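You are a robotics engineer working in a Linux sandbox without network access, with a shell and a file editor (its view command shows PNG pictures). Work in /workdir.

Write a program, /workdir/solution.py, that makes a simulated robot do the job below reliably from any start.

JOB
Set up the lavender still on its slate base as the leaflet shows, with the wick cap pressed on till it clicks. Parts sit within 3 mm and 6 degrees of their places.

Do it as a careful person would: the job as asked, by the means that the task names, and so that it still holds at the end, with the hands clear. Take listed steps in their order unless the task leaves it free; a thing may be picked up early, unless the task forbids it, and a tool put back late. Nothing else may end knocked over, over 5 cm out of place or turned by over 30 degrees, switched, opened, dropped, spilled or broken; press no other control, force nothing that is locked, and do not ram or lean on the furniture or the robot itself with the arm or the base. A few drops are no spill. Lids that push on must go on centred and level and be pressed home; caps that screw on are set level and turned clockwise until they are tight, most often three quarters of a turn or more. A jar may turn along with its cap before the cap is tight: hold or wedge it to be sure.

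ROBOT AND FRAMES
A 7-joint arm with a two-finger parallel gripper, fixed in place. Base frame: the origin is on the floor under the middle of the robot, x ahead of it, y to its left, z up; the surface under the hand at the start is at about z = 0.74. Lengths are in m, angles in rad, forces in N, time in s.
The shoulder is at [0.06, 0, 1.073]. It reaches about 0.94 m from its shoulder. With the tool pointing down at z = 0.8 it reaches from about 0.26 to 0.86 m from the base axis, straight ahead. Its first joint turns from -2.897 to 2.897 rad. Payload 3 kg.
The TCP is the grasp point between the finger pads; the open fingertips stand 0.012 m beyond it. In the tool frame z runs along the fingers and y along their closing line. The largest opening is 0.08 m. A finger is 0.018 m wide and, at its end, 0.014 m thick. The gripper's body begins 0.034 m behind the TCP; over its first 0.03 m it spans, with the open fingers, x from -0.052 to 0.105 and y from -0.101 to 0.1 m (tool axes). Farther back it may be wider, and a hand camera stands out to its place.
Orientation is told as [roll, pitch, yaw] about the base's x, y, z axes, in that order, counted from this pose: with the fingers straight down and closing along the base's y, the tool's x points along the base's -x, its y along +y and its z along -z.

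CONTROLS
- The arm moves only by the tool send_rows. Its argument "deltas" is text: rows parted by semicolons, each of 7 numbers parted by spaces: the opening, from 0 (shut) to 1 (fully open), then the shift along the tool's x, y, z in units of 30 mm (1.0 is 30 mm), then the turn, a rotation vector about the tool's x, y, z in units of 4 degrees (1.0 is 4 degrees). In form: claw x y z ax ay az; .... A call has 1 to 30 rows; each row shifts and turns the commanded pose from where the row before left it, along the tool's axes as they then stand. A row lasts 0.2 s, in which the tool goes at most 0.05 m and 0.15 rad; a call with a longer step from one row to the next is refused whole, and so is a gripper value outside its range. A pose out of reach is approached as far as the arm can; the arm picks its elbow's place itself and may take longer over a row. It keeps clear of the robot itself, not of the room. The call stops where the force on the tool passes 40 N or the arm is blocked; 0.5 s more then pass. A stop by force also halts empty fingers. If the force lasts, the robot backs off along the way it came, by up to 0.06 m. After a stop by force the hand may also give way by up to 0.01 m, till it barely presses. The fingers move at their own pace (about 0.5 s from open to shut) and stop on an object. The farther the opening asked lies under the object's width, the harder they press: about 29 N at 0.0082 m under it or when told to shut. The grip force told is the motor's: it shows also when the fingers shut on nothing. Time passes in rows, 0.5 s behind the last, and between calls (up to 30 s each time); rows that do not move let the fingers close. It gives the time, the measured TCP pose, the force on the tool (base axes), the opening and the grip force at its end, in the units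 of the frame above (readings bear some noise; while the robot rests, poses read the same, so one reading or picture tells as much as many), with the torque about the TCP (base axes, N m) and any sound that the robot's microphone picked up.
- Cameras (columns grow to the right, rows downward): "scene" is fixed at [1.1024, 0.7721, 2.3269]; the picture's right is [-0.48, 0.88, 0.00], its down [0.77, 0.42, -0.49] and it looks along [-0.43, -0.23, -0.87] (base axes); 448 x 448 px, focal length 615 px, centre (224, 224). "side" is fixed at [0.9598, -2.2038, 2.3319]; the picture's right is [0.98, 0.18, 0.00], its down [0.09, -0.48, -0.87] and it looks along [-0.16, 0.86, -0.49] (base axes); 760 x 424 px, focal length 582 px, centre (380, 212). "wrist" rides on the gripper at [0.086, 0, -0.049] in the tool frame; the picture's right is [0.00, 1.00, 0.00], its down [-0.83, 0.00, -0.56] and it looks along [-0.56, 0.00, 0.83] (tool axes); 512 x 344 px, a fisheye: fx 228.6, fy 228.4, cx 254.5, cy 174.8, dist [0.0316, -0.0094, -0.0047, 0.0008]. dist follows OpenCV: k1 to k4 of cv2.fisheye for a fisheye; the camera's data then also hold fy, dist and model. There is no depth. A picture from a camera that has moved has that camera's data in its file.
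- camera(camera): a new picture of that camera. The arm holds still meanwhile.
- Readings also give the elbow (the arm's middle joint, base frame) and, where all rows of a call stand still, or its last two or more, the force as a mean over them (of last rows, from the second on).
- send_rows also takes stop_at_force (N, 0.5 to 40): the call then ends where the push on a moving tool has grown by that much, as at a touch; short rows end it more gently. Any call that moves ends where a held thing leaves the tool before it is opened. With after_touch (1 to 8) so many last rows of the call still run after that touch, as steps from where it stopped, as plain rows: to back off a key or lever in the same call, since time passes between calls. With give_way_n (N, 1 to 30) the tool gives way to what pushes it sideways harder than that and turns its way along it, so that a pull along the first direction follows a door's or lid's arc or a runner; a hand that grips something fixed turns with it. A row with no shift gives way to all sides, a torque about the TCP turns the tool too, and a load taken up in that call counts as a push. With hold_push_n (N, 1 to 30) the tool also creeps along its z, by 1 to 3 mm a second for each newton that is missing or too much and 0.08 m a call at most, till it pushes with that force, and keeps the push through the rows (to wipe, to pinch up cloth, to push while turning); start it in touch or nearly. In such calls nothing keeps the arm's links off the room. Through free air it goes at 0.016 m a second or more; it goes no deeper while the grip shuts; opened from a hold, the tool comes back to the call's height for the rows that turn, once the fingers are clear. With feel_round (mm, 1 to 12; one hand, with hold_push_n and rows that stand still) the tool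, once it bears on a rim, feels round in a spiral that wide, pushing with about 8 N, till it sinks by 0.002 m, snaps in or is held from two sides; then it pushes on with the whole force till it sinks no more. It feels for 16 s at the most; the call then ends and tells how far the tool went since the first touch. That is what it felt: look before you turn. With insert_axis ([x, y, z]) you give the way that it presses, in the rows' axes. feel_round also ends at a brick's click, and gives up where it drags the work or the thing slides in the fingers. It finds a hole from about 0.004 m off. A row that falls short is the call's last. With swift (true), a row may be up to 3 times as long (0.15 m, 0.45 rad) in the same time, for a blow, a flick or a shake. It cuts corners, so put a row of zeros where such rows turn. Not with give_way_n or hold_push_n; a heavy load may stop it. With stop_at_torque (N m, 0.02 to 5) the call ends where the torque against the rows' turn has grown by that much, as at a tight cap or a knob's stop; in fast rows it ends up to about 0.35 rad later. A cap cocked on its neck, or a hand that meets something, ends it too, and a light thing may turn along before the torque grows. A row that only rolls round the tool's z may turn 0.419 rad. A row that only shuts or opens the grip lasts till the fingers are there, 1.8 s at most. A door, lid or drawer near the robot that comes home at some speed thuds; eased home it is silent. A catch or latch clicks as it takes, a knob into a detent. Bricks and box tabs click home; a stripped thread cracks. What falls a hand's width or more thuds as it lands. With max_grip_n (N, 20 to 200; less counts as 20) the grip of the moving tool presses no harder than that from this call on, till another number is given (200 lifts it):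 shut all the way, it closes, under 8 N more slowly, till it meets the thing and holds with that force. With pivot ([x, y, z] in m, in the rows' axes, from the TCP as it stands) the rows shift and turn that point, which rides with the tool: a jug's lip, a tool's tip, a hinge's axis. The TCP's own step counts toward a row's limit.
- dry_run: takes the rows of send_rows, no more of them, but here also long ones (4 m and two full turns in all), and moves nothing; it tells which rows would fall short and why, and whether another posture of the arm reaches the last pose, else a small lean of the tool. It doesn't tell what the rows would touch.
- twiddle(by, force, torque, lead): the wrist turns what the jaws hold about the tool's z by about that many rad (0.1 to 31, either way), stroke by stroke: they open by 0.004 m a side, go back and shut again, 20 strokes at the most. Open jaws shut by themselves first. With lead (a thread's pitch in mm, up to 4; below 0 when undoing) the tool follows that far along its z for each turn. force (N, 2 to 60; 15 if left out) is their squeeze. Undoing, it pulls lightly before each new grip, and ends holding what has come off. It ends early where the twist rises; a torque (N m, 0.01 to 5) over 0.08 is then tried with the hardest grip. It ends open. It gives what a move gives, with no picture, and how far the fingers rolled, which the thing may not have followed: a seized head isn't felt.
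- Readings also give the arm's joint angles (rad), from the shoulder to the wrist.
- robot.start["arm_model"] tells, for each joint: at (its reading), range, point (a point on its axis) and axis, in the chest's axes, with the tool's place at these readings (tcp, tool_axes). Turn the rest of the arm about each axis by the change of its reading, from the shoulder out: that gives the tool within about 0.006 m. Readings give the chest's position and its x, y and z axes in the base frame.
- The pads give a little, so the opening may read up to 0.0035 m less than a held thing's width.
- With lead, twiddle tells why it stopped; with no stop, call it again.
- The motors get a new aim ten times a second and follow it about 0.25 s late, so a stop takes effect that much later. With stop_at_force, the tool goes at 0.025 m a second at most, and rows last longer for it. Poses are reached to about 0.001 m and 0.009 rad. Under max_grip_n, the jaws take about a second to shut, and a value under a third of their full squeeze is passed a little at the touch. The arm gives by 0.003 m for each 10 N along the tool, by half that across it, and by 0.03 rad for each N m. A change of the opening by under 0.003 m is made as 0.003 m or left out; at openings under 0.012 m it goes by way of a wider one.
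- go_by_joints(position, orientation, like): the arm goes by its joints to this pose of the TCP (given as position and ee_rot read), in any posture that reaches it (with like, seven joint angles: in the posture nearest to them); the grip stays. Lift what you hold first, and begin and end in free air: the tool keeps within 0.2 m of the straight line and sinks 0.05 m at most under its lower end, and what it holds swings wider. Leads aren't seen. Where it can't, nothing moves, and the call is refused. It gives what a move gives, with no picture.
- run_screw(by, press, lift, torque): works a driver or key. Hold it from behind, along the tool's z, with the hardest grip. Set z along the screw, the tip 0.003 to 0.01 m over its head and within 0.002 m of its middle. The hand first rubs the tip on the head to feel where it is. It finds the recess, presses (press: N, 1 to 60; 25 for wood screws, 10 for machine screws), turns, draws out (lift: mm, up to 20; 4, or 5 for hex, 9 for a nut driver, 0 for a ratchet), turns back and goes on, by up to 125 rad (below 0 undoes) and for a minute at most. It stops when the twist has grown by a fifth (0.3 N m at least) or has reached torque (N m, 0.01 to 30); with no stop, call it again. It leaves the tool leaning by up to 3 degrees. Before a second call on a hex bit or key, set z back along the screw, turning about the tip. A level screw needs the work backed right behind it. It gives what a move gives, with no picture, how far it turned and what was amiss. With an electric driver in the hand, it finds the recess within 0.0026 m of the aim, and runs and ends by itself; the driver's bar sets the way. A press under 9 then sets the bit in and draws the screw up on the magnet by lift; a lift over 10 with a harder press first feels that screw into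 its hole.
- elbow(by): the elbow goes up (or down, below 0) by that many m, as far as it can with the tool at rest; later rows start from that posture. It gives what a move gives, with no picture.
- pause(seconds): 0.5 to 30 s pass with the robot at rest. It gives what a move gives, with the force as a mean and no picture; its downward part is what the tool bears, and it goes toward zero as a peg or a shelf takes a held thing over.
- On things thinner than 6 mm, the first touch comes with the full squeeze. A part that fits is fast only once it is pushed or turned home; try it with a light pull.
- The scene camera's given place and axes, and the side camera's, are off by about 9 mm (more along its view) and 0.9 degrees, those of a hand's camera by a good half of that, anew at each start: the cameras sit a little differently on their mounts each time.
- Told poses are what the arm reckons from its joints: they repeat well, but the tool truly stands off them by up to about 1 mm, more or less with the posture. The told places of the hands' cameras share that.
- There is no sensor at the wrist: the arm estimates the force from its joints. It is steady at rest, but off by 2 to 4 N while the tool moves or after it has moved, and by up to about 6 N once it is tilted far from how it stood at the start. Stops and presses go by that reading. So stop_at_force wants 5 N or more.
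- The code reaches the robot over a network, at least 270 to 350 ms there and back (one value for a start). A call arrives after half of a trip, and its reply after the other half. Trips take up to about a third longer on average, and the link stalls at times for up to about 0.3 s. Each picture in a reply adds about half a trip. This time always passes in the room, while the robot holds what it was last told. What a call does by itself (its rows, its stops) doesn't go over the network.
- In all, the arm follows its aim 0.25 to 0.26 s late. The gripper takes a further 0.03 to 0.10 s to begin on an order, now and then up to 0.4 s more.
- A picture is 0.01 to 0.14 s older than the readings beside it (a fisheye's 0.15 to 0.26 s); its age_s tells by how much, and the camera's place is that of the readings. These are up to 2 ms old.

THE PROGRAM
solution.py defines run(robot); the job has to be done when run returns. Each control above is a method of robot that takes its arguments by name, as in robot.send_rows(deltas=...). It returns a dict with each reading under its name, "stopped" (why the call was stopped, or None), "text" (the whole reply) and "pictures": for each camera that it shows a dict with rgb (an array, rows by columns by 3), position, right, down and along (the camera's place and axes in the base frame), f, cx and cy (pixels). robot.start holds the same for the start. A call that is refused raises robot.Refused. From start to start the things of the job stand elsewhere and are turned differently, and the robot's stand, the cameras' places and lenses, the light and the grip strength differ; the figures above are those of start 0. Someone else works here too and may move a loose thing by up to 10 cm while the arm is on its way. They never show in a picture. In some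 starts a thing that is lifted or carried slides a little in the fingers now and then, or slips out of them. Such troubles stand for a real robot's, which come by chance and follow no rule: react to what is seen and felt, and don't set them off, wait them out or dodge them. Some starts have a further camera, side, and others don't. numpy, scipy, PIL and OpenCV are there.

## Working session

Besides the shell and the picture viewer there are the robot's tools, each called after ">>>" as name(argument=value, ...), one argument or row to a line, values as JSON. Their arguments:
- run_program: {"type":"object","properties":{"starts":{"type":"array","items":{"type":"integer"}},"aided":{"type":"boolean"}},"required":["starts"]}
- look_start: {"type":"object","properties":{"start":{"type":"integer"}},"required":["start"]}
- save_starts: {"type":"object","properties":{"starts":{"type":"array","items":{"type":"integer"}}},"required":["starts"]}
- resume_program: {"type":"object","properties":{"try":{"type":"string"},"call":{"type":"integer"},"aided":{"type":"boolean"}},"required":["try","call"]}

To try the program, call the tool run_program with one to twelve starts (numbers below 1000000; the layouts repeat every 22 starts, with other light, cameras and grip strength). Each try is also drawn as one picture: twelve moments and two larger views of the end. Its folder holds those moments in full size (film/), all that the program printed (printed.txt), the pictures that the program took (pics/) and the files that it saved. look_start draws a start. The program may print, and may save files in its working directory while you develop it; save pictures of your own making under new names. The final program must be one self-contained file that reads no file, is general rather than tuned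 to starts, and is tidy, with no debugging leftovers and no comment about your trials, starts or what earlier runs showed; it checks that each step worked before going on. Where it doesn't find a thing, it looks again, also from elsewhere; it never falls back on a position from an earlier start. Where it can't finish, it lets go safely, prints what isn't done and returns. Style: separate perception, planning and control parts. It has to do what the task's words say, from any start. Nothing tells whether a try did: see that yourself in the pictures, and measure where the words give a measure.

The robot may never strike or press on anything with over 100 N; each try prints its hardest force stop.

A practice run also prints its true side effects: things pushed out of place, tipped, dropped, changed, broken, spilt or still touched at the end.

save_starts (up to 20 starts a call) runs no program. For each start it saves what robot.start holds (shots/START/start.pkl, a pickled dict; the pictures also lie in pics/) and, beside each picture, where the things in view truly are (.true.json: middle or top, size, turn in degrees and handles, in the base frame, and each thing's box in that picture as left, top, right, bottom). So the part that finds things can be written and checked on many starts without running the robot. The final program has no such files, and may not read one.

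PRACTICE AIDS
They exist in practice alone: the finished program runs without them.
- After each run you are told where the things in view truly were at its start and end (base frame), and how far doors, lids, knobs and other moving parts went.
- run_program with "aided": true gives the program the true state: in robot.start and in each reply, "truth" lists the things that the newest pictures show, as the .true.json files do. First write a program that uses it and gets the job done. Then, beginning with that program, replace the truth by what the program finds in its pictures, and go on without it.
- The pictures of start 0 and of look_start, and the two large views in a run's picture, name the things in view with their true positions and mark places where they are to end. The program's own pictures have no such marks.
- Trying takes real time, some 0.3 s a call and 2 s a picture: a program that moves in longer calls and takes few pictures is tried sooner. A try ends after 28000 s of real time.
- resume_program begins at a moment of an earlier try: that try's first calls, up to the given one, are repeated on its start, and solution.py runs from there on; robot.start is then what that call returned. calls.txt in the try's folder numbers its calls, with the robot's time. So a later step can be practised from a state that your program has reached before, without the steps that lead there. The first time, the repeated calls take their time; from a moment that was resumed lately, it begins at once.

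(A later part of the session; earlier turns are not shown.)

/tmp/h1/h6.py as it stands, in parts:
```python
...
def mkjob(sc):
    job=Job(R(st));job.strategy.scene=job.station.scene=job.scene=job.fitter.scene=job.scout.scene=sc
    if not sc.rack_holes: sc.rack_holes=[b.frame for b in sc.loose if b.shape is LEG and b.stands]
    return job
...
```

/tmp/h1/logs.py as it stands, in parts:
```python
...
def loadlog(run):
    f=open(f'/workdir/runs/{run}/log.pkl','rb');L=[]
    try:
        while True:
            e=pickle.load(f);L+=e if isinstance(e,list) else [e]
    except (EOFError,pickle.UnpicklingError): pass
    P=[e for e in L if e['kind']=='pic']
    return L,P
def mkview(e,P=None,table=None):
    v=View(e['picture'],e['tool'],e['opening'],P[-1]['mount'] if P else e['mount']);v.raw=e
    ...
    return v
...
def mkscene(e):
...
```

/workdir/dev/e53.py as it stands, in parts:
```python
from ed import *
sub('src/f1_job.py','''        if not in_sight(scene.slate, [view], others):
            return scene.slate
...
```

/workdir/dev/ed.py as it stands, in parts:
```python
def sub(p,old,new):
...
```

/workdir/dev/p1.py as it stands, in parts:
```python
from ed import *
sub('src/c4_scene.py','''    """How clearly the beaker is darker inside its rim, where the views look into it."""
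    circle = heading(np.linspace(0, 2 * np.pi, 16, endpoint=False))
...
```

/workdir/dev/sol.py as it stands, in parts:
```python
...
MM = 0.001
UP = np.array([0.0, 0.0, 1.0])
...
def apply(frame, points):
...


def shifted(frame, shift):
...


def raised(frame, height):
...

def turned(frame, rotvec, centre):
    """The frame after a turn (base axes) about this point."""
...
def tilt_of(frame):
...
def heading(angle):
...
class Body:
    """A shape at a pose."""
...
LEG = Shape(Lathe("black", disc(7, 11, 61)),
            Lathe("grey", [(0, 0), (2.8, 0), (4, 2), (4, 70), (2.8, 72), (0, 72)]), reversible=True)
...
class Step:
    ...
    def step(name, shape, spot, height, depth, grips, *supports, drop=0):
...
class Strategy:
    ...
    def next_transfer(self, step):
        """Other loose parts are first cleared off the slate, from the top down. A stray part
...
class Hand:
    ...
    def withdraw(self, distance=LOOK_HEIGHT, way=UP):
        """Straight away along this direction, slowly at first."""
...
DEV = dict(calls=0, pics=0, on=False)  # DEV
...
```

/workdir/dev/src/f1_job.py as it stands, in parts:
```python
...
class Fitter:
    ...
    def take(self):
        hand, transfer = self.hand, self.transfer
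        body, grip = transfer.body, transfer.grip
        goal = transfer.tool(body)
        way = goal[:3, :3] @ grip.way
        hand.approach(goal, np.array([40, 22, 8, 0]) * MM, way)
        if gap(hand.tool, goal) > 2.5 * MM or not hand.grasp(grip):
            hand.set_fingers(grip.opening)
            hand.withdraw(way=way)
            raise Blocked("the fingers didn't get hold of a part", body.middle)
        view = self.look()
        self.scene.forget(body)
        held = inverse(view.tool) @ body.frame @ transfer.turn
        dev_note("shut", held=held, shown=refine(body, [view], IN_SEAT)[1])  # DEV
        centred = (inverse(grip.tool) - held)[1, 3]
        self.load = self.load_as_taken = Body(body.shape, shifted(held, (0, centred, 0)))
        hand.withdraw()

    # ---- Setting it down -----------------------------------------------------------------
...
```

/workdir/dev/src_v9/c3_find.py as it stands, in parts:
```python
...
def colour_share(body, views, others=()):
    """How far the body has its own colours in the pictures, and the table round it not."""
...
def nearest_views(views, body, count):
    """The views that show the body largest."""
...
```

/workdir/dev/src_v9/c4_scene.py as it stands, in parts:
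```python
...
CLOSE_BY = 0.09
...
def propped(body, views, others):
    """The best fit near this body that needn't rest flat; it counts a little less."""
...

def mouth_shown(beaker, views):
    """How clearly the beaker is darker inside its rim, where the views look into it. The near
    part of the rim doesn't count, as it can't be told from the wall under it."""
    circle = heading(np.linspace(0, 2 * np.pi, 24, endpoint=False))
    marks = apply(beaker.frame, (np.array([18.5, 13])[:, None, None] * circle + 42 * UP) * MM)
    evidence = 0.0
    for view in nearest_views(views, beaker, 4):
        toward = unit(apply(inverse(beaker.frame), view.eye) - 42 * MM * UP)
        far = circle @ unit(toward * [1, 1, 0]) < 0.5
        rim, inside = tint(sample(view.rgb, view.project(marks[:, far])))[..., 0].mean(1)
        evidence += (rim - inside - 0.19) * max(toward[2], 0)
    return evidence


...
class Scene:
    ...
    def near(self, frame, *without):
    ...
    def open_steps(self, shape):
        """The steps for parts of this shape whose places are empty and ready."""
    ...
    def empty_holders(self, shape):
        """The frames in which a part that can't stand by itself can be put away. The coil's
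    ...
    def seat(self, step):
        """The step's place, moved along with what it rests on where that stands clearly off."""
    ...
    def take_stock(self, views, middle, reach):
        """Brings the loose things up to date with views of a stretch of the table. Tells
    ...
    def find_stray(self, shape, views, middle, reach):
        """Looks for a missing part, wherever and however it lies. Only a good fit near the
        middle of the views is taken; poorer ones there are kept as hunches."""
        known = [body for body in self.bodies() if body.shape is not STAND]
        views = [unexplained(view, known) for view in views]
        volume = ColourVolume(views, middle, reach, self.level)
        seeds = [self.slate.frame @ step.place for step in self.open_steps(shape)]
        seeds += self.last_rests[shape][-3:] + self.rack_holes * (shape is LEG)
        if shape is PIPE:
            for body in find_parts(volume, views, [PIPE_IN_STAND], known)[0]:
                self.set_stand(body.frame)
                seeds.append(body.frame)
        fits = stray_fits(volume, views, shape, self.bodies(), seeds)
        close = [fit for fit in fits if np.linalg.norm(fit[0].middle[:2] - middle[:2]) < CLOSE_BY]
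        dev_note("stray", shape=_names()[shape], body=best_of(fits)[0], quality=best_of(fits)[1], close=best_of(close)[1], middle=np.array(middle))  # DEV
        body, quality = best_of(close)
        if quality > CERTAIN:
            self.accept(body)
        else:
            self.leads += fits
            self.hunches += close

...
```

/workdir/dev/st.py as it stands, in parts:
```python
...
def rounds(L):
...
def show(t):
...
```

View /workdir/view/m.png

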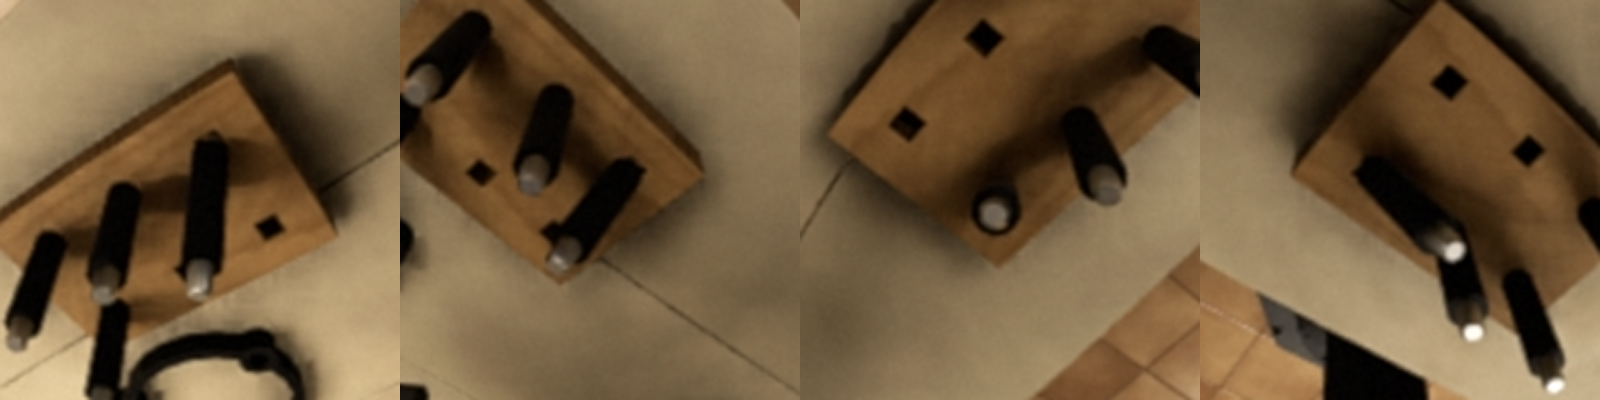

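```bash
cd /workdir/dev; cat > e54.py <<'EOF'
from ed import *
sub('src/c4_scene.py','''def mouth_shown(''','''def wedged(hole, views, others):
    """The best fit for a leg that is stuck aslant where it would stand in the frame `hole`."""
    mouth, views = apply(hole, 11 * MM * UP), nearest_views(views, Body(LEG, hole), 4)
    legs = [Body(LEG, raised(turned(hole, lean * heading(azimuth), mouth), 7 * MM * lean))
            for lean in (0.15, 0.3, 0.45, 0.6) for azimuth in np.arange(0, 2 * np.pi, 0.13 / lean)]
    leg = max(legs, key=lambda leg: colour_share(leg, views, others))
    return propped(leg, views, others)


def mouth_shown(''')
sub('src/c4_scene.py','''        seeds = [self.slate.frame @ step.place for step in self.open_steps(shape)]
        seeds += self.last_rests[shape][-3:] + self.rack_holes * (shape is LEG)
''','''        seats = [self.slate.frame @ step.place for step in self.open_steps(shape)]
        seats += self.empty_holders(LEG) * (shape is LEG)
        seeds = seats + self.last_rests[shape][-3:]
''')
sub('src/c4_scene.py','''        close = [fit for fit in fits if''','''        fits += [wedged(seat, views, self.near(seat)) for seat in seats if shape is LEG
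                 and np.linalg.norm(seat[:2, 3] - middle[:2]) < CLOSE_BY]
        close = [fit for fit in fits if''')
sub('src/f1_job.py','''shifted(held, (0, centred, 0)))
        hand.withdraw()
''','''shifted(held, (0, centred, 0)))
        hand.withdraw(way=body.frame[:3, 2] if tilt_of(body.frame) < 0.7 else UP)
''')
EOF
python e54.py; sh build.sh; grep -n -E "^(SURE|CERTAIN|PLAUSIBLE|WORTH)" src/*.py; grep -n "def colour_share" -A16 src/c3_find.py; grep -n "40 N" /workdir/runs/030_start58/log.txt | cut -c1-260; cat > s38.py <<'EOF'
from st import *
import h6
DEV['print']=True
L,P=loadlog('030_start58');n=0
for i,e in enumerate(L):
    if e['kind']=='pic': n+=1
    if e['kind']=='before': break
sc=mkscene(e);sc.rack_holes=rounds(L)[-1][2]['rack_holes'];views=[mkview(p,P) for p in P[n:n+4]]
t0=time.time();print(sc.take_stock(views,np.array([0.0835,0.5715,0.865]),0.22),time.time()-t0)
job=h6.mkjob(sc);step=[s for s in sc.steps if s.name=='leg 3'][0];print(show(job.strategy.next_transfer(step)))
print([c['call'] for _,_,c in rounds(L)][:14])
EOF
python s38.py
```

```text
src/c3_find.py:18:CERTAIN, SURE, PLAUSIBLE, WORTH_A_LOOK = 0.58, 0.4, 0.3, 0.18
47:def colour_share(body, views, others=()):
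48-    """How far the body has its own colours in the pictures, and the table round it not."""
49-    shape, inside, outside = body.shape, [np.zeros(1)], [np.zeros(1)]
50-    points, colours = apply(body.frame, shape.points[shape.sparse]), shape.colours[shape.sparse]
51-    normals = shape.normals[shape.sparse] @ body.frame[:3, :3].T
52-    round_it = body.footprint + 8 * MM * unit((body.footprint - body.middle) * [1, 1, 0])
53-    for view in views:
54-        seen = np.sum(normals * unit(view.eye - points), 1) > 0.4
55-        seen[seen] = view.sees(points[seen], [body, *others])
56-        for colour in set(colours[seen]):
57-            pixels = view.project(points[seen & (colours == colour)])
58-            inside.append(sample(view.odds[colour], pixels) / 255)
59-        bare = view.sees(round_it, [])
60-        for other in (body, *others):
61-            bare &= ~other.blocks(np.tile(view.eye, (len(bare), 1)), unit(round_it - view.eye))
62-        pixels = view.project(round_it[bare])
63-        outside.append(sample(view.odds[shape.solids[0].colour], pixels) / 255)
101:   c80 t193.6 n5 {'stop_at_force': 6} p[0.4859, 0.4047, 0.8008] F[-0.6, -1.4, 1.6] w0.0391 g33.0 stops so far: 1, the hardest at 40 N | stopped in row 4: the force on the tool passed its limit at 40 N (the readings are from after the stop); the commanded p
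103:   c81 t195.2 n3  p[0.4859, 0.4047, 0.8008] F[-0.5, -1.4, 1.9] w0.0542 g0.0 mean force: [-0.7, -1.27, 1.75] | stops so far: 1, the hardest at 40 N
104:   c82 t197.8 n9  p[0.4863, 0.4055, 0.8607] F[-0.6, 1.0, 0.1] w0.0542 g0.0 mean force: [-0.86, 0.82, 0.35] | stops so far: 1, the hardest at 40 N
113:   c84 t200.2 n1  p[0.4863, 0.4055, 0.8606] F[-0.4, 1.0, 0.2] w0.04 g0.1 mean force: [-0.56, 0.99, 0.2] | stops so far: 1, the hardest at 40 N
114:   c85 t203.7 n13  p[0.5433, 0.6387, 0.8175] F[1.3, -1.0, 1.9] w0.04 g0.1 mean force: [1.18, 0.09, 2.63] | stops so far: 1, the hardest at 40 N
117:   c87 t206.0 n1 {'stop_at_force': 8} p[0.5432, 0.6377, 0.7983] F[0.7, -1.2, 2.8] w0.04 g0.1 stops so far: 1, the hardest at 40 N
118:   c88 t207.6 n1 {'stop_at_force': 8} p[0.5425, 0.6383, 0.7801] F[-0.7, 2.0, 1.3] w0.04 g0.0 stops so far: 1, the hardest at 40 N
119:   c89 t209.0 n1 {'stop_at_force': 8} p[0.5428, 0.6382, 0.7656] F[0.7, -0.4, 2.4] w0.04 g0.1 stops so far: 1, the hardest at 40 N
120:   c90 t210.2 n1 {'stop_at_force': 8} p[0.5429, 0.6384, 0.7586] F[-0.9, 1.5, 1.0] w0.04 g0.0 stops so far: 1, the hardest at 40 N
121:   c91 t212.1 n4  p[0.5425, 0.6383, 0.7582] F[-1.4, 1.6, 2.5] w0.0249 g35.9 mean force: [-1.46, 1.19, 2.09] | stops so far: 1, the hardest at 40 N
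124:   c93 t215.2 n9  p[0.5424, 0.6379, 0.8184] F[1.5, 0.5, -0.3] w0.0249 g36.0 mean force: [0.58, -0.51, 0.05] | stops so far: 1, the hardest at 40 N
125:   c94 t219.1 n15  p[0.3903, 0.5123, 0.8348] F[-1.3, -1.5, 1.2] w0.0249 g36.1 mean force: [-1.09, -1.46, 1.21] | stops so far: 1, the hardest at 40 N
129:   c96 t221.3 n1 {'stop_at_force': 8} p[0.3901, 0.5129, 0.8214] F[-0.2, -0.1, 1.5] w0.0249 g36.2 stops so far: 1, the hardest at 40 N
130:   c97 t222.5 n1 {'stop_at_force': 8} p[0.3888, 0.5125, 0.8128] F[-0.2, 1.0, 2.1] w0.0249 g36.8 stops so far: 1, the hardest at 40 N
131:   c98 t223.5 n1 {'stop_at_force': 8} p[0.3892, 0.513, 0.8081] F[-0.9, 0.1, -0.2] w0.0249 g35.9 stops so far: 1, the hardest at 40 N
132:   c99 t225.3 n6 {'stop_at_force': 6} p[0.3891, 0.5132, 0.7992] F[0.0, -1.9, 2.6] w0.0249 g36.2 stops so far: 1, the hardest at 40 N | stopped in row 5: the force on the tool changed by as much as was asked; the commanded pose now lies on the row's line, a
134:   c100 t226.9 n3  p[0.3889, 0.5129, 0.7991] F[0.0, -1.1, 1.2] w0.04 g0.0 mean force: [0.02, -1.38, 1.44] | stops so far: 1, the hardest at 40 N
135:   c101 t229.6 n9  p[0.3888, 0.5127, 0.8592] F[1.7, 0.8, 0.2] w0.04 g0.1 mean force: [1.37, 0.51, 0.52] | stops so far: 1, the hardest at 40 N
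141:   c103 t231.7 n1  p[0.3888, 0.5126, 0.859] F[1.8, 0.8, 0.1] w0.0128 g0.1 mean force: [1.82, 0.81, 0.14] | stops so far: 1, the hardest at 40 N
142:   c104 t233.2 n0 {'posture': [1.018, 0.45, -0.007, 2.072, -0.208, 0.529, 0.988]} p[0.3888, 0.5129, 0.8591] F[-1.3, -1.2, 2.2] w0.0128 g0.0 stops so far: 1, the hardest at 40 N
143:   c105 t236.8 n14  p[0.3893, 0.5133, 0.8414] F[1.0, -1.0, 0.2] w0.0128 g0.0 mean force: [1.11, -0.79, 0.21] | stops so far: 1, the hardest at 40 N
144:   c106 t238.2 n1 {'stop_at_force': 8} p[0.3897, 0.5131, 0.8266] F[0.7, 0.2, 1.2] w0.0128 g0.2 stops so far: 1, the hardest at 40 N
145:   c107 t239.4 n1 {'stop_at_force': 8} p[0.3901, 0.5127, 0.8189] F[-0.7, 0.4, 0.6] w0.0128 g0.0 stops so far: 1, the hardest at 40 N
146:   c108 t240.4 n1 {'stop_at_force': 8} p[0.389, 0.5135, 0.8143] F[-0.3, 1.2, -0.5] w0.0128 g0.1 stops so far: 1, the hardest at 40 N
147:   c109 t241.8 n3 {'stop_at_force': 6} p[0.3894, 0.5141, 0.8117] F[-0.9, 0.4, 0.3] w0.0128 g0.0 stops so far: 1, the hardest at 40 N | stopped in row 3: the force on the tool changed by as much as was asked; the commanded pose now lies on the row's line, a
148:   c110 t243.5 n4 {'hold_push_n': 12} p[0.39, 0.5147, 0.8107] F[-2.3, -1.0, 11.8] w0.0128 g0.1 mean force: [-2.23, -0.9, 10.1] | stops so far: 1, the hardest at 40 N
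149:   c111 t245.1 n4 {'hold_push_n': 18} p[0.3901, 0.5147, 0.8097] F[-3.1, -4.7, 18.1] w0.0133 g0.7 mean force: [-3.11, -4.63, 17.27] | heard: snap | stops so far: 1, the hardest at 40 N
151:   c112 t247.8 n9  p[0.3893, 0.5136, 0.862] F[-1.3, 0.7, -0.1] w0.0128 g0.0 mean force: [-0.89, 0.52, 0.19] | stops so far: 1, the hardest at 40 N
156:   c113 t252.1 n1  p[0.3892, 0.5137, 0.8618] F[-1.3, 0.6, 0.2] w0.0278 g0.1 mean force: [-1.26, 0.55, 0.12] | stops so far: 1, the hardest at 40 N
157:   c114 t253.4 n0 {'posture': [0.976, 0.473, 0.024, 1.997, -0.002, 0.668, -0.042]} p[0.3888, 0.5136, 0.8616] F[-2.0, 1.3, 1.7] w0.0278 g0.1 stops so far: 1, the hardest at 40 N
158:   c115 t256.9 n13  p[0.1445, 0.5726, 0.8648] F[-0.3, -1.7, 0.8] w0.0278 g0.0 mean force: [-0.33, -1.8, 0.81] | stops so far: 1, the hardest at 40 N
161:   c117 t259.1 n1 {'stop_at_force': 8} p[0.1433, 0.5713, 0.8446] F[1.8, -2.0, 0.4] w0.0278 g0.1 stops so far: 1, the hardest at 40 N
162:   c118 t260.6 n1 {'stop_at_force': 8} p[0.1437, 0.5721, 0.8271] F[0.1, -0.3, 1.8] w0.0278 g0.1 stops so far: 1, the hardest at 40 N
163:   c119 t262.0 n1 {'stop_at_force': 8} p[0.1431, 0.5723, 0.8134] F[1.4, -0.8, 0.3] w0.0278 g0.0 stops so far: 1, the hardest at 40 N
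164:   c120 t263.2 n1 {'stop_at_force': 8} p[0.1431, 0.572, 0.8046] F[-0.1, -0.1, 3.4] w0.0278 g0.0 stops so far: 1, the hardest at 40 N
165:   c121 t265.1 n4  p[0.1431, 0.5719, 0.8049] F[-0.5, 0.0, 2.9] w0.0139 g36.0 mean force: [-0.58, -0.03, 2.62] | stops so far: 1, the hardest at 40 N
168:   c123 t268.3 n9  p[0.1432, 0.5724, 0.865] F[0.2, 1.0, 0.8] w0.0139 g35.8 mean force: [0.18, 0.07, 1.14] | stops so far: 1, the hardest at 40 N
169:   c124 t272.0 n14  p[0.4256, 0.5439, 0.844] F[0.4, -1.0, -1.9] w0.0139 g35.8 mean force: [0.19, -0.52, -1.25] | stops so far: 1, the hardest at 40 N
173:   c126 t274.2 n1 {'stop_at_force': 8} p[0.4246, 0.5443, 0.8303] F[1.1, 0.1, 0.8] w0.0139 g36.0 stops so far: 1, the hardest at 40 N
174:   c127 t275.4 n1 {'stop_at_force': 8} p[0.4245, 0.5449, 0.8214] F[0.9, -0.3, 1.9] w0.0139 g36.1 stops so far: 1, the hardest at 40 N
175:   c128 t276.4 n1 {'stop_at_force': 8} p[0.4256, 0.5444, 0.8164] F[0.8, -0.2, 1.5] w0.0139 g36.0 stops so far: 1, the hardest at 40 N
176:   c129 t278.7 n8 {'stop_at_force': 6} p[0.4255, 0.5446, 0.8031] F[-1.2, -1.1, 2.2] w0.0139 g35.9 stops so far: 1, the hardest at 40 N | stopped in row 7: the force on the tool changed by as much as was asked; the commanded pose now lies on the row's line,
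178:   c130 t280.3 n3  p[0.4255, 0.5446, 0.8031] F[-0.7, -0.5, 1.3] w0.0278 g0.0 mean force: [-0.75, -0.57, 1.4] | stops so far: 1, the hardest at 40 N
179:   c131 t283.0 n9  p[0.425, 0.5443, 0.8627] F[1.6, 0.1, 0.4] w0.0278 g0.0 mean force: [1.31, -0.17, 0.62] | stops so far: 1, the hardest at 40 N
187:   c133 t285.6 n1  p[0.4249, 0.5443, 0.8625] F[1.4, 0.0, 0.3] w0.0278 g0.1 mean force: [1.54, 0.09, 0.27] | stops so far: 1, the hardest at 40 N
188:   c134 t289.5 n15  p[0.1163, 0.6016, 0.8649] F[1.0, -0.2, 0.7] w0.0278 g0.0 mean force: [0.89, -0.08, 0.59] | stops so far: 1, the hardest at 40 N
191:   c136 t291.7 n1 {'stop_at_force': 8} p[0.1164, 0.6016, 0.844] F[-0.4, -0.5, 1.5] w0.0278 g0.0 stops so far: 1, the hardest at 40 N
192:   c137 t293.2 n1 {'stop_at_force': 8} p[0.1163, 0.6016, 0.8274] F[0.4, -0.8, 2.1] w0.0278 g0.0 stops so far: 1, the hardest at 40 N
193:   c138 t294.6 n1 {'stop_at_force': 8} p[0.1166, 0.6018, 0.8135] F[0.5, -1.0, 0.8] w0.0278 g0.1 stops so far: 1, the hardest at 40 N
194:   c139 t295.8 n1 {'stop_at_force': 8} p[0.1168, 0.6016, 0.8045] F[0.2, -0.2, 2.2] w0.0278 g0.1 stops so far: 1, the hardest at 40 N
195:   c140 t297.4 n4  p[0.1166, 0.6016, 0.8048] F[-0.1, -0.2, 2.3] w0.0139 g35.7 mean force: [0.07, -0.14, 2.36] | stops so far: 1, the hardest at 40 N
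198:   c142 t300.6 n9  p[0.1166, 0.6016, 0.8651] F[0.8, -1.2, 0.4] w0.0139 g35.6 mean force: [0.71, -1.01, 0.94] | stops so far: 1, the hardest at 40 N
199:   c143 t304.1 n13  p[0.3436, 0.527, 0.8446] F[0.1, -0.5, -0.4] w0.0139 g35.8 mean force: [0.03, -0.41, -0.17] | stops so far: 1, the hardest at 40 N
203:   c145 t306.4 n1 {'stop_at_force': 8} p[0.3456, 0.5284, 0.8298] F[0.4, 0.2, 0.3] w0.0139 g36.3 stops so far: 1, the hardest at 40 N
204:   c146 t307.5 n1 {'stop_at_force': 8} p[0.3441, 0.5276, 0.8219] F[0.0, -0.8, -0.9] w0.0139 g36.1 stops so far: 1, the hardest at 40 N
205:   c147 t308.6 n1 {'stop_at_force': 8} p[0.3447, 0.5282, 0.8169] F[0.1, -0.7, 0.1] w0.0139 g35.8 stops so far: 1, the hardest at 40 N
206:   c148 t311.0 n8 {'stop_at_force': 6} p[0.3451, 0.5289, 0.8027] F[0.0, 0.1, 2.1] w0.0139 g36.1 stops so far: 1, the hardest at 40 N | stopped in row 8: the force on the tool changed by as much as was asked; the commanded pose now lies on the row's line, a
208:   c149 t312.6 n3  p[0.3446, 0.5278, 0.8028] F[1.3, -0.6, 1.5] w0.0278 g0.1 mean force: [0.82, -0.02, 1.12] | stops so far: 1, the hardest at 40 N
209:   c150 t315.2 n9  p[0.3446, 0.5279, 0.8628] F[0.0, -2.0, -0.2] w0.0278 g0.1 mean force: [-0.12, -1.19, 0.32] | stops so far: 1, the hardest at 40 N
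217:   c152 t317.7 n1  p[0.3446, 0.5279, 0.8627] F[0.1, -1.9, -0.3] w0.0278 g0.1 mean force: [0.11, -1.94, -0.29] | stops so far: 1, the hardest at 40 N
218:   c153 t322.0 n17  p[0.0838, 0.5711, 0.8657] F[-0.4, -0.6, 1.8] w0.0278 g0.0 mean force: [0.07, -0.45, 1.41] | stops so far: 1, the hardest at 40 N
221:   c155 t324.2 n1 {'stop_at_force': 8} p[0.0841, 0.5721, 0.8449] F[0.0, 0.5, 0.7] w0.0278 g0.1 stops so far: 1, the hardest at 40 N
222:   c156 t325.8 n1 {'stop_at_force': 8} p[0.083, 0.5728, 0.8273] F[2.3, 0.0, 1.1] w0.0278 g0.2 stops so far: 1, the hardest at 40 N
223:   c157 t327.2 n1 {'stop_at_force': 8} p[0.084, 0.5719, 0.8128] F[1.7, 0.9, 1.3] w0.0278 g0.1 stops so far: 1, the hardest at 40 N
224:   c158 t328.3 n1 {'stop_at_force': 8} p[0.0838, 0.5714, 0.8047] F[2.0, 0.8, 0.7] w0.0278 g0.0 stops so far: 1, the hardest at 40 N
225:   c159 t330.2 n4  p[0.0839, 0.5714, 0.8047] F[2.1, 0.6, 0.6] w0.0139 g36.1 mean force: [2.12, 0.59, 0.52] | stops so far: 1, the hardest at 40 N
228:   c161 t333.4 n9  p[0.0835, 0.5715, 0.8651] F[1.3, -0.7, 1.5] w0.0067 g35.7 mean force: [1.19, -1.29, 1.59] | stops so far: 1, the hardest at 40 N
231:   c162 t335.8 n8  p[0.0834, 0.5711, 0.9046] F[0.4, -0.6, 0.7] w0.0067 g36.5 mean force: [0.54, -0.74, 0.45] | stops so far: 1, the hardest at 40 N
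232:   c163 t337.3 n1  p[0.0834, 0.5712, 0.9045] F[0.4, -0.6, 1.4] w0.0798 g0.1 mean force: [0.31, -0.78, 1.27] | stops so far: 1, the hardest at 40 N
233:   c164 t338.8 n0 {'posture': [1.449, 0.3, 0.082, 2.136, -0.028, 0.707, -0.337]} p[0.0829, 0.5712, 0.9047] F[-0.1, -0.3, 0.5] w0.0798 g0.0 stops so far: 1, the hardest at 40 N
234:   c165 t344.3 n23  p[0.0836, 0.5716, 0.9008] F[1.8, -0.4, 1.4] w0.0798 g0.0 mean force: [1.67, -0.43, 1.28] | stops so far: 1, the hardest at 40 N
236:   c167 t349.6 n20  p[0.0827, 0.5516, 0.9012] F[-1.7, -1.1, 1.3] w0.0798 g0.0 mean force: [-1.62, -0.94, 1.33] | stops so far: 1, the hardest at 40 N
238:   c169 t355.3 n21  p[0.0834, 0.5708, 0.9007] F[-0.2, 1.6, 1.8] w0.0798 g0.1 mean force: [-0.27, 1.75, 1.77] | stops so far: 1, the hardest at 40 N
240:   c171 t360.9 n21  p[0.0839, 0.571, 0.9012] F[0.2, -0.2, -0.2] w0.0798 g0.0 mean force: [0.17, -0.23, -0.27] | stops so far: 1, the hardest at 40 N
245:   c173 t369.1 n1  p[0.084, 0.571, 0.9012] F[0.1, -0.1, -0.3] w0.0798 g0.0 mean force: [0.12, -0.16, -0.31] | stops so far: 1, the hardest at 40 N
246:   c174 t370.4 n0 {'posture': [1.253, 0.318, 0.279, 2.138, -0.138, 0.702, -2.908]} p[0.0839, 0.571, 0.9011] F[-0.9, 0.1, 0.5] w0.0798 g0.0 stops so far: 1, the hardest at 40 N
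247:   c175 t371.7 n0 {'posture': [1.431, 0.305, 0.099, 2.14, -0.051, 0.696, -2.967]} p[0.0836, 0.5711, 0.9017] F[0.7, 1.1, 1.1] w0.0798 g0.1 stops so far: 1, the hardest at 40 N
248:   c176 t378.7 n50  p[0.092, 0.4752, 0.9017] F[-0.1, 0.9, 1.6] w0.0798 g0.1 stops so far: 1, the hardest at 40 N
249:   c177 t383.5 n50  p[0.0942, 0.422, 0.9016] F[0.2, -0.6, -0.7] w0.0798 g0.1 mean force: [0.17, -0.67, -0.64] | stops so far: 1, the hardest at 40 N
251:   c179 t388.9 n20  p[0.0918, 0.4018, 0.9017] F[1.0, -1.3, 2.8] w0.0798 g0.1 mean force: [1.1, -1.07, 2.77] | stops so far: 1, the hardest at 40 N
253:   c181 t394.6 n21  p[0.0932, 0.4224, 0.9012] F[-1.0, -1.3, 1.5] w0.0798 g0.1 mean force: [-1.04, -1.22, 1.31] | stops so far: 1, the hardest at 40 N
255:   c183 t400.1 n21  p[0.093, 0.4228, 0.9016] F[1.9, -1.6, 0.4] w0.0798 g0.1 mean force: [1.95, -1.41, 0.46] | stops so far: 1, the hardest at 40 N
260:   c185 t408.1 n1  p[0.093, 0.4228, 0.9016] F[1.9, -1.5, 0.6] w0.0798 g0.0 mean force: [1.94, -1.53, 0.48] | stops so far: 1, the hardest at 40 N
261:   c186 t415.1 n34  p[0.4529, 0.0778, 1.047] F[1.3, 1.1, 2.3] w0.0798 g0.0 stops so far: 1, the hardest at 40 N
262:   c187 t416.7 n34  p[0.4545, 0.0693, 1.05] F[-0.3, -1.6, 2.3] w0.0798 g0.0 mean force: [-0.03, -1.38, 1.74] | stops so far: 1, the hardest at 40 N
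264:   c189 t418.7 n0 {'posture': [0.382, -0.433, -0.199, 2.564, -0.099, 1.007, -0.623]} p[0.4545, 0.0691, 1.0499] F[-0.4, -1.2, 0.0] w0.0798 g0.2 stops so far: 1, the hardest at 40 N
265:   c190 t420.0 n0 {'posture': [0.176, -0.424, -0.003, 2.564, -0.002, 1.004, -0.702]} p[0.4543, 0.0692, 1.0502] F[-1.1, -0.9, 0.4] w0.0798 g0.1 stops so far: 1, the hardest at 40 N
266:   c191 t422.9 n10  p[0.3916, 0.224, 1.0499] F[0.0, -1.3, -0.7] w0.0798 g0.0 mean force: [-0.02, -1.15, 0.05] | stops so far: 1, the hardest at 40 N
268:   c193 t426.3 n10  p[0.2717, 0.3384, 1.0505] F[0.2, 0.0, 0.7] w0.0798 g0.1 mean force: [0.16, -0.14, 0.96] | stops so far: 1, the hardest at 40 N
< truncated lines 108-741 >
...6, 0.8531, 0.9015] F[0.3, 0.6, 1.5] w0.08 g0.1 mean force: [0.59, 0.56, 1.6] | stops so far: 1, the hardest at 40 N
1441:   c1097 t2898.0 n0 {'posture': [1.45, 1.021, 0.223, 1.087, -0.278, 0.609, -1.374]} p[0.0414, 0.853, 0.9016] F[0.1, 0.6, 1.8] w0.08 g0.0 stops so far: 1, the hardest at 40 N
1442:   c1098 t2899.3 n0 {'posture': [1.573, 1.007, 0.031, 1.093, -0.033, 0.595, -1.487]} p[0.0415, 0.8531, 0.9018] F[-0.2, -0.9, 1.4] w0.08 g0.0 stops so far: 1, the hardest at 40 N
1443:   c1099 t2904.6 n22  p[0.0417, 0.8531, 0.9001] F[1.7, 1.2, 1.1] w0.08 g0.0 mean force: [1.54, 1.01, 1.31] | stops so far: 1, the hardest at 40 N
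1448:   c1101 t2908.7 n1  p[0.0417, 0.8531, 0.9] F[1.7, 1.1, 1.1] w0.08 g0.1 mean force: [1.55, 1.1, 1.24] | stops so far: 1, the hardest at 40 N
1449:   c1102 t2910.3 n0 {'posture': [1.604, 1.011, -0.019, 1.091, 0.035, 0.593, -3.021]} p[0.0415, 0.8531, 0.8996] F[0.4, 0.1, 1.3] w0.08 g0.0 stops so far: 1, the hardest at 40 N
1450:   c1103 t2917.6 n52  p[0.1028, 0.7668, 0.9073] F[-0.3, 2.0, 0.5] w0.08 g0.1 stops so far: 1, the hardest at 40 N
1451:   c1104 t2922.8 n52  p[0.1447, 0.7594, 0.9076] F[0.4, 0.1, 0.9] w0.08 g0.2 mean force: [0.49, 0.06, 1.04] | stops so far: 1, the hardest at 40 N
1453:   c1106 t2925.1 n0 {'posture': [1.686, 0.913, -0.365, 1.143, 0.325, 1.143, 1.257]} p[0.1456, 0.7594, 0.9078] F[-0.6, 0.6, 1.7] w0.08 g0.1 stops so far: 1, the hardest at 40 N
1454:   c1107 t2926.8 n0 {'posture': [1.461, 0.88, -0.002, 1.148, 0.005, 1.117, 1.396]} p[0.1446, 0.7595, 0.9082] F[0.6, 0.7, -0.1] w0.08 g0.0 stops so far: 1, the hardest at 40 N
1455:   c1108 t2931.6 n20  p[0.1429, 0.7392, 0.9063] F[0.2, -1.7, 1.7] w0.08 g0.0 mean force: [0.45, -1.68, 1.57] | stops so far: 1, the hardest at 40 N
1457:   c1110 t2933.5 n0 {'posture': [1.438, 0.791, 0.028, 1.314, -0.017, 1.033, 0.007]} p[0.1431, 0.7393, 0.9059] F[1.7, 0.1, 0.4] w0.08 g0.0 stops so far: 1, the hardest at 40 N
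1458:   c1111 t2938.6 n21  p[0.1445, 0.7584, 0.9073] F[1.0, -0.8, 0.9] w0.08 g0.1 mean force: [0.92, -0.62, 0.75] | stops so far: 1, the hardest at 40 N
1460:   c1113 t2940.6 n0 {'posture': [1.433, 0.871, 0.042, 1.168, -0.04, 1.105, -1.477]} p[0.1446, 0.758, 0.9073] F[1.0, 0.7, -0.4] w0.08 g0.1 stops so far: 1, the hardest at 40 N
1461:   c1114 t2945.6 n21  p[0.1445, 0.7597, 0.9069] F[0.8, -0.2, 0.0] w0.08 g0.1 mean force: [0.76, -0.23, 0.07] | stops so far: 1, the hardest at 40 N
1466:   c1116 t2951.7 n1  p[0.1445, 0.7597, 0.907] F[0.9, -0.2, 0.0] w0.08 g0.0 mean force: [0.9, -0.36, -0.06] | stops so far: 1, the hardest at 40 N
1467:   c1117 t2953.1 n0 {'posture': [1.428, 0.874, 0.051, 1.161, -0.044, 1.105, -2.981]} p[0.1442, 0.7595, 0.9074] F[0.9, 1.7, 2.9] w0.08 g0.1 stops so far: 1, the hardest at 40 N
1468:   c1118 t2960.1 n51  p[0.3162, 0.5963, 0.9029] F[0.6, 1.5, 1.8] w0.08 g0.1 stops so far: 1, the hardest at 40 N
1469:   c1119 t2965.1 n51  p[0.3778, 0.4842, 0.9013] F[-0.7, 0.9, -1.1] w0.08 g0.1 mean force: [-0.69, 1.19, -1.23] | stops so far: 1, the hardest at 40 N
1471:   c1121 t2967.2 n0 {'posture': [1.599, 0.398, -0.621, 2.1, 0.335, 0.742, 1.175]} p[0.378, 0.4841, 0.9011] F[-0.8, 1.4, -1.4] w0.08 g0.1 stops so far: 1, the hardest at 40 N
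1472:   c1122 t2968.7 n0 {'posture': [1.325, 0.342, -0.339, 2.11, 0.164, 0.714, 1.29]} p[0.3772, 0.4837, 0.9011] F[-0.2, 0.4, 0.5] w0.08 g0.1 stops so far: 1, the hardest at 40 N
1473:   c1123 t2970.3 n0 {'posture': [0.981, 0.325, 0.009, 2.107, 0.0, 0.71, 1.4]} p[0.3783, 0.4841, 0.9014] F[-0.1, -0.8, 0.3] w0.08 g0.2 stops so far: 1, the hardest at 40 N
1474:   c1124 t2975.2 n20  p[0.3671, 0.4676, 0.9011] F[-0.4, -0.9, -1.7] w0.08 g0.1 mean force: [-0.27, -0.75, -1.53] | stops so far: 1, the hardest at 40 N
1476:   c1126 t2980.8 n21  p[0.3794, 0.4838, 0.901] F[-1.0, 0.4, 0.2] w0.08 g0.0 mean force: [-1.18, 0.08, 0.05] | stops so far: 1, the hardest at 40 N
1478:   c1128 t2982.6 n0 {'posture': [0.744, 0.335, 0.246, 2.107, -0.119, 0.712, -1.419]} p[0.3797, 0.4838, 0.9013] F[0.7, -0.6, 0.0] w0.08 g0.0 stops so far: 1, the hardest at 40 N
1479:   c1129 t2984.0 n0 {'posture': [0.916, 0.326, 0.072, 2.108, -0.031, 0.707, -1.478]} p[0.3798, 0.4837, 0.9008] F[-0.3, 0.4, 0.4] w0.08 g0.1 stops so far: 1, the hardest at 40 N
1480:   c1130 t2989.1 n21  p[0.3781, 0.4843, 0.901] F[2.0, -1.1, -0.1] w0.08 g0.0 mean force: [2.05, -1.09, -0.16] | stops so far: 1, the hardest at 40 N
1494:   c1132 t2998.3 n1  p[0.3781, 0.4843, 0.9011] F[2.1, -1.1, -0.2] w0.0284 g0.0 mean force: [2.08, -1.25, -0.17] | stops so far: 1, the hardest at 40 N
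1495:   c1133 t2999.8 n0 {'posture': [0.956, 0.325, 0.033, 2.112, -0.021, 0.703, -2.985]} p[0.3781, 0.4842, 0.901] F[0.8, -1.3, 0.5] w0.0284 g0.0 stops so far: 1, the hardest at 40 N
1496:   c1134 t3006.5 n29  p[0.1042, 0.5729, 0.865] F[-0.5, 1.8, 0.7] w0.0284 g0.1 mean force: [-0.58, 1.8, 0.76] | stops so far: 1, the hardest at 40 N
1501:   c1136 t3009.5 n8  p[0.1042, 0.573, 0.9049] F[0.8, -0.5, -0.4] w0.0284 g0.0 mean force: [0.91, -0.42, 0.01] | stops so far: 1, the hardest at 40 N
1502:   c1137 t3011.0 n1  p[0.1041, 0.5729, 0.9048] F[0.9, -0.3, -0.2] w0.0798 g0.1 mean force: [0.91, -0.48, -0.28] | stops so far: 1, the hardest at 40 N
1503:   c1138 t3017.5 n28  p[0.1046, 0.5731, 0.901] F[1.9, 1.4, 0.6] w0.0798 g0.0 mean force: [1.75, 1.12, 0.56] | stops so far: 1, the hardest at 40 N
1505:   c1140 t3019.8 n0 {'posture': [1.471, 0.312, 0.021, 2.129, -0.01, 0.698, 1.415]} p[0.1049, 0.5729, 0.9014] F[0.8, -1.4, 2.3] w0.0798 g0.2 stops so far: 1, the hardest at 40 N
1506:   c1141 t3024.7 n20  p[0.1028, 0.5532, 0.9007] F[-1.1, 1.7, 1.7] w0.0798 g0.1 mean force: [-0.95, 1.63, 1.61] | stops so far: 1, the hardest at 40 N
1508:   c1143 t3030.2 n21  p[0.1044, 0.5734, 0.9007] F[-0.2, -0.7, 1.4] w0.0798 g0.0 mean force: [-0.05, -0.74, 1.43] | stops so far: 1, the hardest at 40 N
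1510:   c1145 t3032.2 n0 {'posture': [1.304, 0.321, 0.192, 2.124, -0.089, 0.707, -1.438]} p[0.1044, 0.5729, 0.9004] F[-0.9, -1.2, 0.1] w0.0798 g0.1 stops so far: 1, the hardest at 40 N
1511:   c1146 t3033.4 n0 {'posture': [1.438, 0.316, 0.054, 2.124, -0.023, 0.707, -1.484]} p[0.1047, 0.5731, 0.9008] F[1.4, 1.1, 1.0] w0.0798 g0.1 stops so far: 1, the hardest at 40 N
1512:   c1147 t3038.5 n21  p[0.1045, 0.573, 0.9009] F[0.1, -0.3, -1.2] w0.0798 g0.2 mean force: [0.0, -0.24, -1.19] | stops so far: 1, the hardest at 40 N
1519:   c1149 t3042.6 n1  p[0.1045, 0.573, 0.9009] F[-0.9, -0.1, -1.5] w0.0278 g0.0 mean force: [-0.57, -0.17, -1.48] | stops so far: 1, the hardest at 40 N
1520:   c1150 t3049.1 n28  p[0.1045, 0.5729, 0.8656] F[0.0, 0.9, 2.2] w0.0278 g0.0 mean force: [-0.17, 0.94, 2.28] | stops so far: 1, the hardest at 40 N
1525:   c1152 t3052.1 n8  p[0.1044, 0.5729, 0.9052] F[0.3, 1.1, 1.0] w0.0278 g0.1 mean force: [0.49, 0.93, 0.83] | stops so far: 1, the hardest at 40 N
1526:   c1153 t3053.5 n1  p[0.1044, 0.5729, 0.9052] F[0.4, 0.8, 0.9] w0.08 g0.0 mean force: [0.35, 0.91, 1.02] | stops so far: 1, the hardest at 40 N
1527:   c1154 t3060.0 n28  p[0.1044, 0.5732, 0.9005] F[0.5, 0.0, 0.1] w0.08 g0.1 mean force: [0.58, -0.04, 0.15] | stops so far: 1, the hardest at 40 N
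1529:   c1156 t3062.3 n0 {'posture': [1.473, 0.316, 0.023, 2.126, -0.021, 0.703, 1.419]} p[0.1048, 0.5728, 0.9001] F[2.0, -0.5, 0.6] w0.08 g0.1 stops so far: 1, the hardest at 40 N
1530:   c1157 t3067.2 n20  p[0.1021, 0.5535, 0.9013] F[1.3, 2.0, 0.1] w0.08 g0.0 mean force: [1.26, 1.86, 0.17] | stops so far: 1, the hardest at 40 N
1532:   c1159 t3072.9 n21  p[0.1047, 0.573, 0.902] F[-1.5, 0.4, 0.7] w0.08 g0.1 mean force: [-0.94, 0.65, 1.88] | stops so far: 1, the hardest at 40 N
1534:   c1161 t3074.9 n0 {'posture': [1.264, 0.323, 0.23, 2.121, -0.106, 0.716, -1.431]} p[0.1049, 0.573, 0.9021] F[0.2, 0.0, 0.8] w0.08 g0.1 stops so far: 1, the hardest at 40 N
1535:   c1162 t3076.2 n0 {'posture': [1.415, 0.314, 0.077, 2.122, -0.033, 0.712, -1.484]} p[0.1049, 0.5729, 0.9019] F[-0.2, -0.3, -0.6] w0.08 g0.1 stops so far: 1, the hardest at 40 N
1536:   c1163 t3081.2 n21  p[0.1045, 0.5728, 0.901] F[0.8, 0.2, 1.3] w0.08 g0.1 mean force: [0.73, 0.23, 1.09] | stops so far: 1, the hardest at 40 N
1543:   c1165 t3085.1 n1  p[0.1045, 0.5728, 0.9011] F[0.9, 0.1, 1.1] w0.0281 g0.1 mean force: [0.78, 0.24, 1.19] | stops so far: 1, the hardest at 40 N
1544:   c1166 t3086.4 n0 {'posture': [1.415, 0.312, 0.079, 2.129, -0.04, 0.702, -2.971]} p[0.1043, 0.5724, 0.9009] F[1.3, 0.7, 0.2] w0.0281 g0.0 stops so far: 1, the hardest at 40 N
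1545:   c1167 t3092.9 n28  p[0.105, 0.5728, 0.8658] F[0.4, -0.3, 0.1] w0.0281 g0.1 mean force: [0.39, -0.4, 0.1] | stops so far: 1, the hardest at 40 N
1550:   c1169 t3095.9 n8  p[0.105, 0.5724, 0.9058] F[0.7, -0.2, 0.4] w0.0281 g0.0 mean force: [0.42, -0.31, 0.69] | stops so far: 1, the hardest at 40 N
1551:   c1170 t3097.6 n1  p[0.105, 0.5724, 0.9056] F[0.7, -0.1, 0.3] w0.08 g0.0 mean force: [0.62, -0.19, 0.3] | stops so far: 1, the hardest at 40 N
1552:   c1171 t3104.1 n28  p[0.1041, 0.573, 0.9013] F[0.8, -1.5, -0.2] w0.08 g0.0 mean force: [0.98, -1.31, -0.03] | stops so far: 1, the hardest at 40 N
1554:   c1173 t3106.2 n0 {'posture': [1.815, 0.333, -0.325, 2.119, 0.154, 0.717, 1.299]} p[0.1041, 0.5732, 0.9012] F[0.4, 0.3, 0.6] w0.08 g0.0 stops so far: 1, the hardest at 40 N
1555:   c1174 t3107.8 n0 {'posture': [1.468, 0.314, 0.026, 2.124, -0.01, 0.707, 1.408]} p[0.1041, 0.573, 0.9011] F[1.5, -0.4, -1.4] w0.08 g0.0 stops so far: 1, the hardest at 40 N
1556:   c1175 t3112.6 n20  p[0.103, 0.5528, 0.9013] F[0.9, 1.0, 1.3] w0.08 g0.0 mean force: [0.74, 0.86, 1.38] | stops so far: 1, the hardest at 40 N
1558:   c1177 t3118.3 n21  p[0.1042, 0.5736, 0.9009] F[1.2, -0.8, 0.8] w0.08 g0.1 mean force: [1.22, -0.83, 0.82] | stops so far: 1, the hardest at 40 N
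1560:   c1179 t3120.3 n0 {'posture': [1.307, 0.321, 0.19, 2.122, -0.094, 0.709, -1.431]} p[0.1038, 0.5735, 0.9007] F[0.2, 1.1, 0.2] w0.08 g0.0 stops so far: 1, the hardest at 40 N
1561:   c1180 t3121.5 n0 {'posture': [1.41, 0.318, 0.086, 2.122, -0.044, 0.707, -1.466]} p[0.104, 0.5734, 0.9006] F[2.5, -0.7, 0.5] w0.08 g0.0 stops so far: 1, the hardest at 40 N
1562:   c1181 t3126.6 n21  p[0.1042, 0.5734, 0.9009] F[1.1, -0.2, 0.8] w0.08 g0.2 mean force: [1.01, -0.06, 0.64] | stops so far: 1, the hardest at 40 N
1569:   c1183 t3130.2 n1  p[0.1042, 0.5734, 0.9009] F[1.4, -0.2, -0.4] w0.0284 g0.1 mean force: [1.27, -0.12, -0.15] | stops so far: 1, the hardest at 40 N
1570:   c1184 t3131.6 n0 {'posture': [1.435, 0.314, 0.059, 2.129, -0.03, 0.693, -2.981]} p[0.1048, 0.5732, 0.9003] F[-0.3, 0.8, 0.7] w0.0284 g0.2 stops so far: 1, the hardest at 40 N
1571:   c1185 t3138.0 n28  p[0.1044, 0.5734, 0.8656] F[1.5, 0.3, 0.3] w0.0284 g0.1 mean force: [1.47, 0.28, 0.32] | stops so far: 1, the hardest at 40 N
1576:   c1187 t3141.0 n8  p[0.1046, 0.573, 0.9055] F[1.8, -0.1, 0.3] w0.0284 g0.0 mean force: [1.4, 0.02, 0.46] | stops so far: 1, the hardest at 40 N
1577:   c1188 t3142.5 n1  p[0.1047, 0.5731, 0.9056] F[1.7, 0.2, 0.3] w0.08 g0.1 mean force: [1.71, 0.11, 0.3] | stops so far: 1, the hardest at 40 N
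1578:   c1189 t3148.9 n28  p[0.1046, 0.5735, 0.9011] F[-0.5, 2.4, 0.6] w0.08 g0.0 mean force: [-0.49, 2.33, 0.67] | stops so far: 1, the hardest at 40 N
1580:   c1191 t3151.1 n0 {'posture': [1.815, 0.332, -0.326, 2.122, 0.157, 0.712, 1.281]} p[0.1052, 0.5733, 0.9013] F[-0.4, 0.0, -0.5] w0.08 g0.1 stops so far: 1, the hardest at 40 N
1581:   c1192 t3152.6 n0 {'posture': [1.468, 0.316, 0.026, 2.122, -0.023, 0.707, 1.407]} p[0.1052, 0.5731, 0.901] F[0.9, 1.1, -0.8] w0.08 g0.1 stops so far: 1, the hardest at 40 N
1582:   c1193 t3157.5 n20  p[0.1018, 0.5538, 0.9012] F[1.4, 1.9, 0.4] w0.08 g0.0 mean force: [1.18, 1.84, 0.37] | stops so far: 1, the hardest at 40 N
1584:   c1195 t3163.1 n21  p[0.1041, 0.5728, 0.9007] F[1.0, 0.2, 0.8] w0.08 g0.1 mean force: [1.09, 0.15, 0.59] | stops so far: 1, the hardest at 40 N
1586:   c1197 t3165.1 n0 {'posture': [1.26, 0.323, 0.236, 2.128, -0.106, 0.705, -1.429]} p[0.1039, 0.5727, 0.901] F[1.9, 1.9, 1.4] w0.08 g0.1 stops so far: 1, the hardest at 40 N
1587:   c1198 t3166.3 n0 {'posture': [1.421, 0.314, 0.073, 2.128, -0.026, 0.702, -1.484]} p[0.104, 0.5728, 0.9008] F[-0.3, 0.5, -0.5] w0.08 g0.0 stops so far: 1, the hardest at 40 N
1588:   c1199 t3171.4 n21  p[0.1043, 0.5729, 0.9008] F[0.9, 0.7, -0.1] w0.08 g0.0 mean force: [0.41, 1.09, 0.29] | stops so far: 1, the hardest at 40 N
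1595:   c1201 t3175.0 n1  p[0.1042, 0.573, 0.9008] F[-0.2, 3.5, 0.6] w0.0281 g0.0 mean force: [-0.21, 2.25, 0.36] | stops so far: 1, the hardest at 40 N
1596:   c1202 t3176.3 n0 {'posture': [1.433, 0.312, 0.061, 2.131, -0.024, 0.696, -2.988]} p[0.105, 0.5728, 0.9011] F[0.5, 1.5, -1.1] w0.0281 g0.0 stops so far: 1, the hardest at 40 N
1597:   c1203 t3182.8 n28  p[0.1045, 0.5732, 0.8653] F[0.8, 1.1, 0.9] w0.0281 g0.0 mean force: [0.57, 1.18, 0.98] | stops so far: 1, the hardest at 40 N
1602:   c1205 t3185.8 n8  p[0.1045, 0.5728, 0.9051] F[1.0, 0.0, 0.8] w0.0281 g0.1 mean force: [0.83, 0.27, 0.52] | stops so far: 1, the hardest at 40 N
1603:   c1206 t3187.3 n1  p[0.1045, 0.5728, 0.905] F[0.7, 0.1, 0.7] w0.08 g0.1 mean force: [0.79, 0.14, 0.77] | stops so far: 1, the hardest at 40 N
1604:   c1207 t3193.9 n28  p[0.1046, 0.5731, 0.9013] F[-0.4, 0.9, 1.1] w0.08 g0.1 mean force: [-0.34, 0.59, 0.82] | stops so far: 1, the hardest at 40 N
1606:   c1209 t3196.0 n0 {'posture': [1.813, 0.33, -0.325, 2.126, 0.164, 0.707, 1.29]} p[0.1047, 0.5728, 0.9013] F[-0.4, 0.5, 0.7] w0.08 g0.1 stops so far: 1, the hardest at 40 N
1607:   c1210 t3197.6 n0 {'posture': [1.466, 0.312, 0.026, 2.129, -0.005, 0.698, 1.403]} p[0.1051, 0.5727, 0.901] F[-1.2, 1.1, 1.2] w0.08 g0.0 stops so far: 1, the hardest at 40 N
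1608:   c1211 t3202.5 n20  p[0.1021, 0.5534, 0.9012] F[1.8, -0.5, 0.7] w0.08 g0.0 mean force: [1.49, -0.39, 0.7] | stops so far: 1, the hardest at 40 N
1610:   c1213 t3208.1 n21  p[0.1042, 0.5725, 0.901] F[-0.9, 1.5, 0.0] w0.08 g0.0 mean force: [-0.74, 1.31, 0.12] | stops so far: 1, the hardest at 40 N
1612:   c1215 t3210.0 n0 {'posture': [1.29, 0.318, 0.204, 2.131, -0.091, 0.696, -1.44]} p[0.1047, 0.5722, 0.9003] F[0.5, 1.1, -0.2] w0.08 g0.0 stops so far: 1, the hardest at 40 N
1613:   c1216 t3211.2 n0 {'posture': [1.438, 0.311, 0.054, 2.133, -0.017, 0.696, -1.491]} p[0.1042, 0.5722, 0.9011] F[0.6, -1.0, 0.6] w0.08 g0.0 stops so far: 1, the hardest at 40 N
1614:   c1217 t3216.3 n21  p[0.1042, 0.5727, 0.9014] F[-0.1, 3.2, 0.1] w0.08 g0.0 mean force: [0.01, 3.1, 0.21] | stops so far: 1, the hardest at 40 N
1621:   c1219 t3221.5 n12  p[0.1035, 0.5727, 1.0014] F[1.9, 2.3, 0.9] w0.08 g0.0 mean force: [-0.07, 1.11, 0.79] | stops so far: 1, the hardest at 40 N
stray [None] shape=LEG body=[84.3, 574.4, 753.1]/[-0.9, 20.0, -14.9] quality=0.726 close=0.726 middle=[83.5, 571.5, 865.0]
scene placed 5 missing [] LEG[0.096, 0.573, 0.787]t20
True 8.981289386749268
LEG to=leg 6 cost=2.4 take=[103.0, 573.0, 806.0] lean -17 set=[495.0, 357.0, 804.0] lean 8 tilt 20->0
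[43, 63, 63, 83, 83, 102, 112, 112, 132, 132, 151, 151, 255, 379]
```

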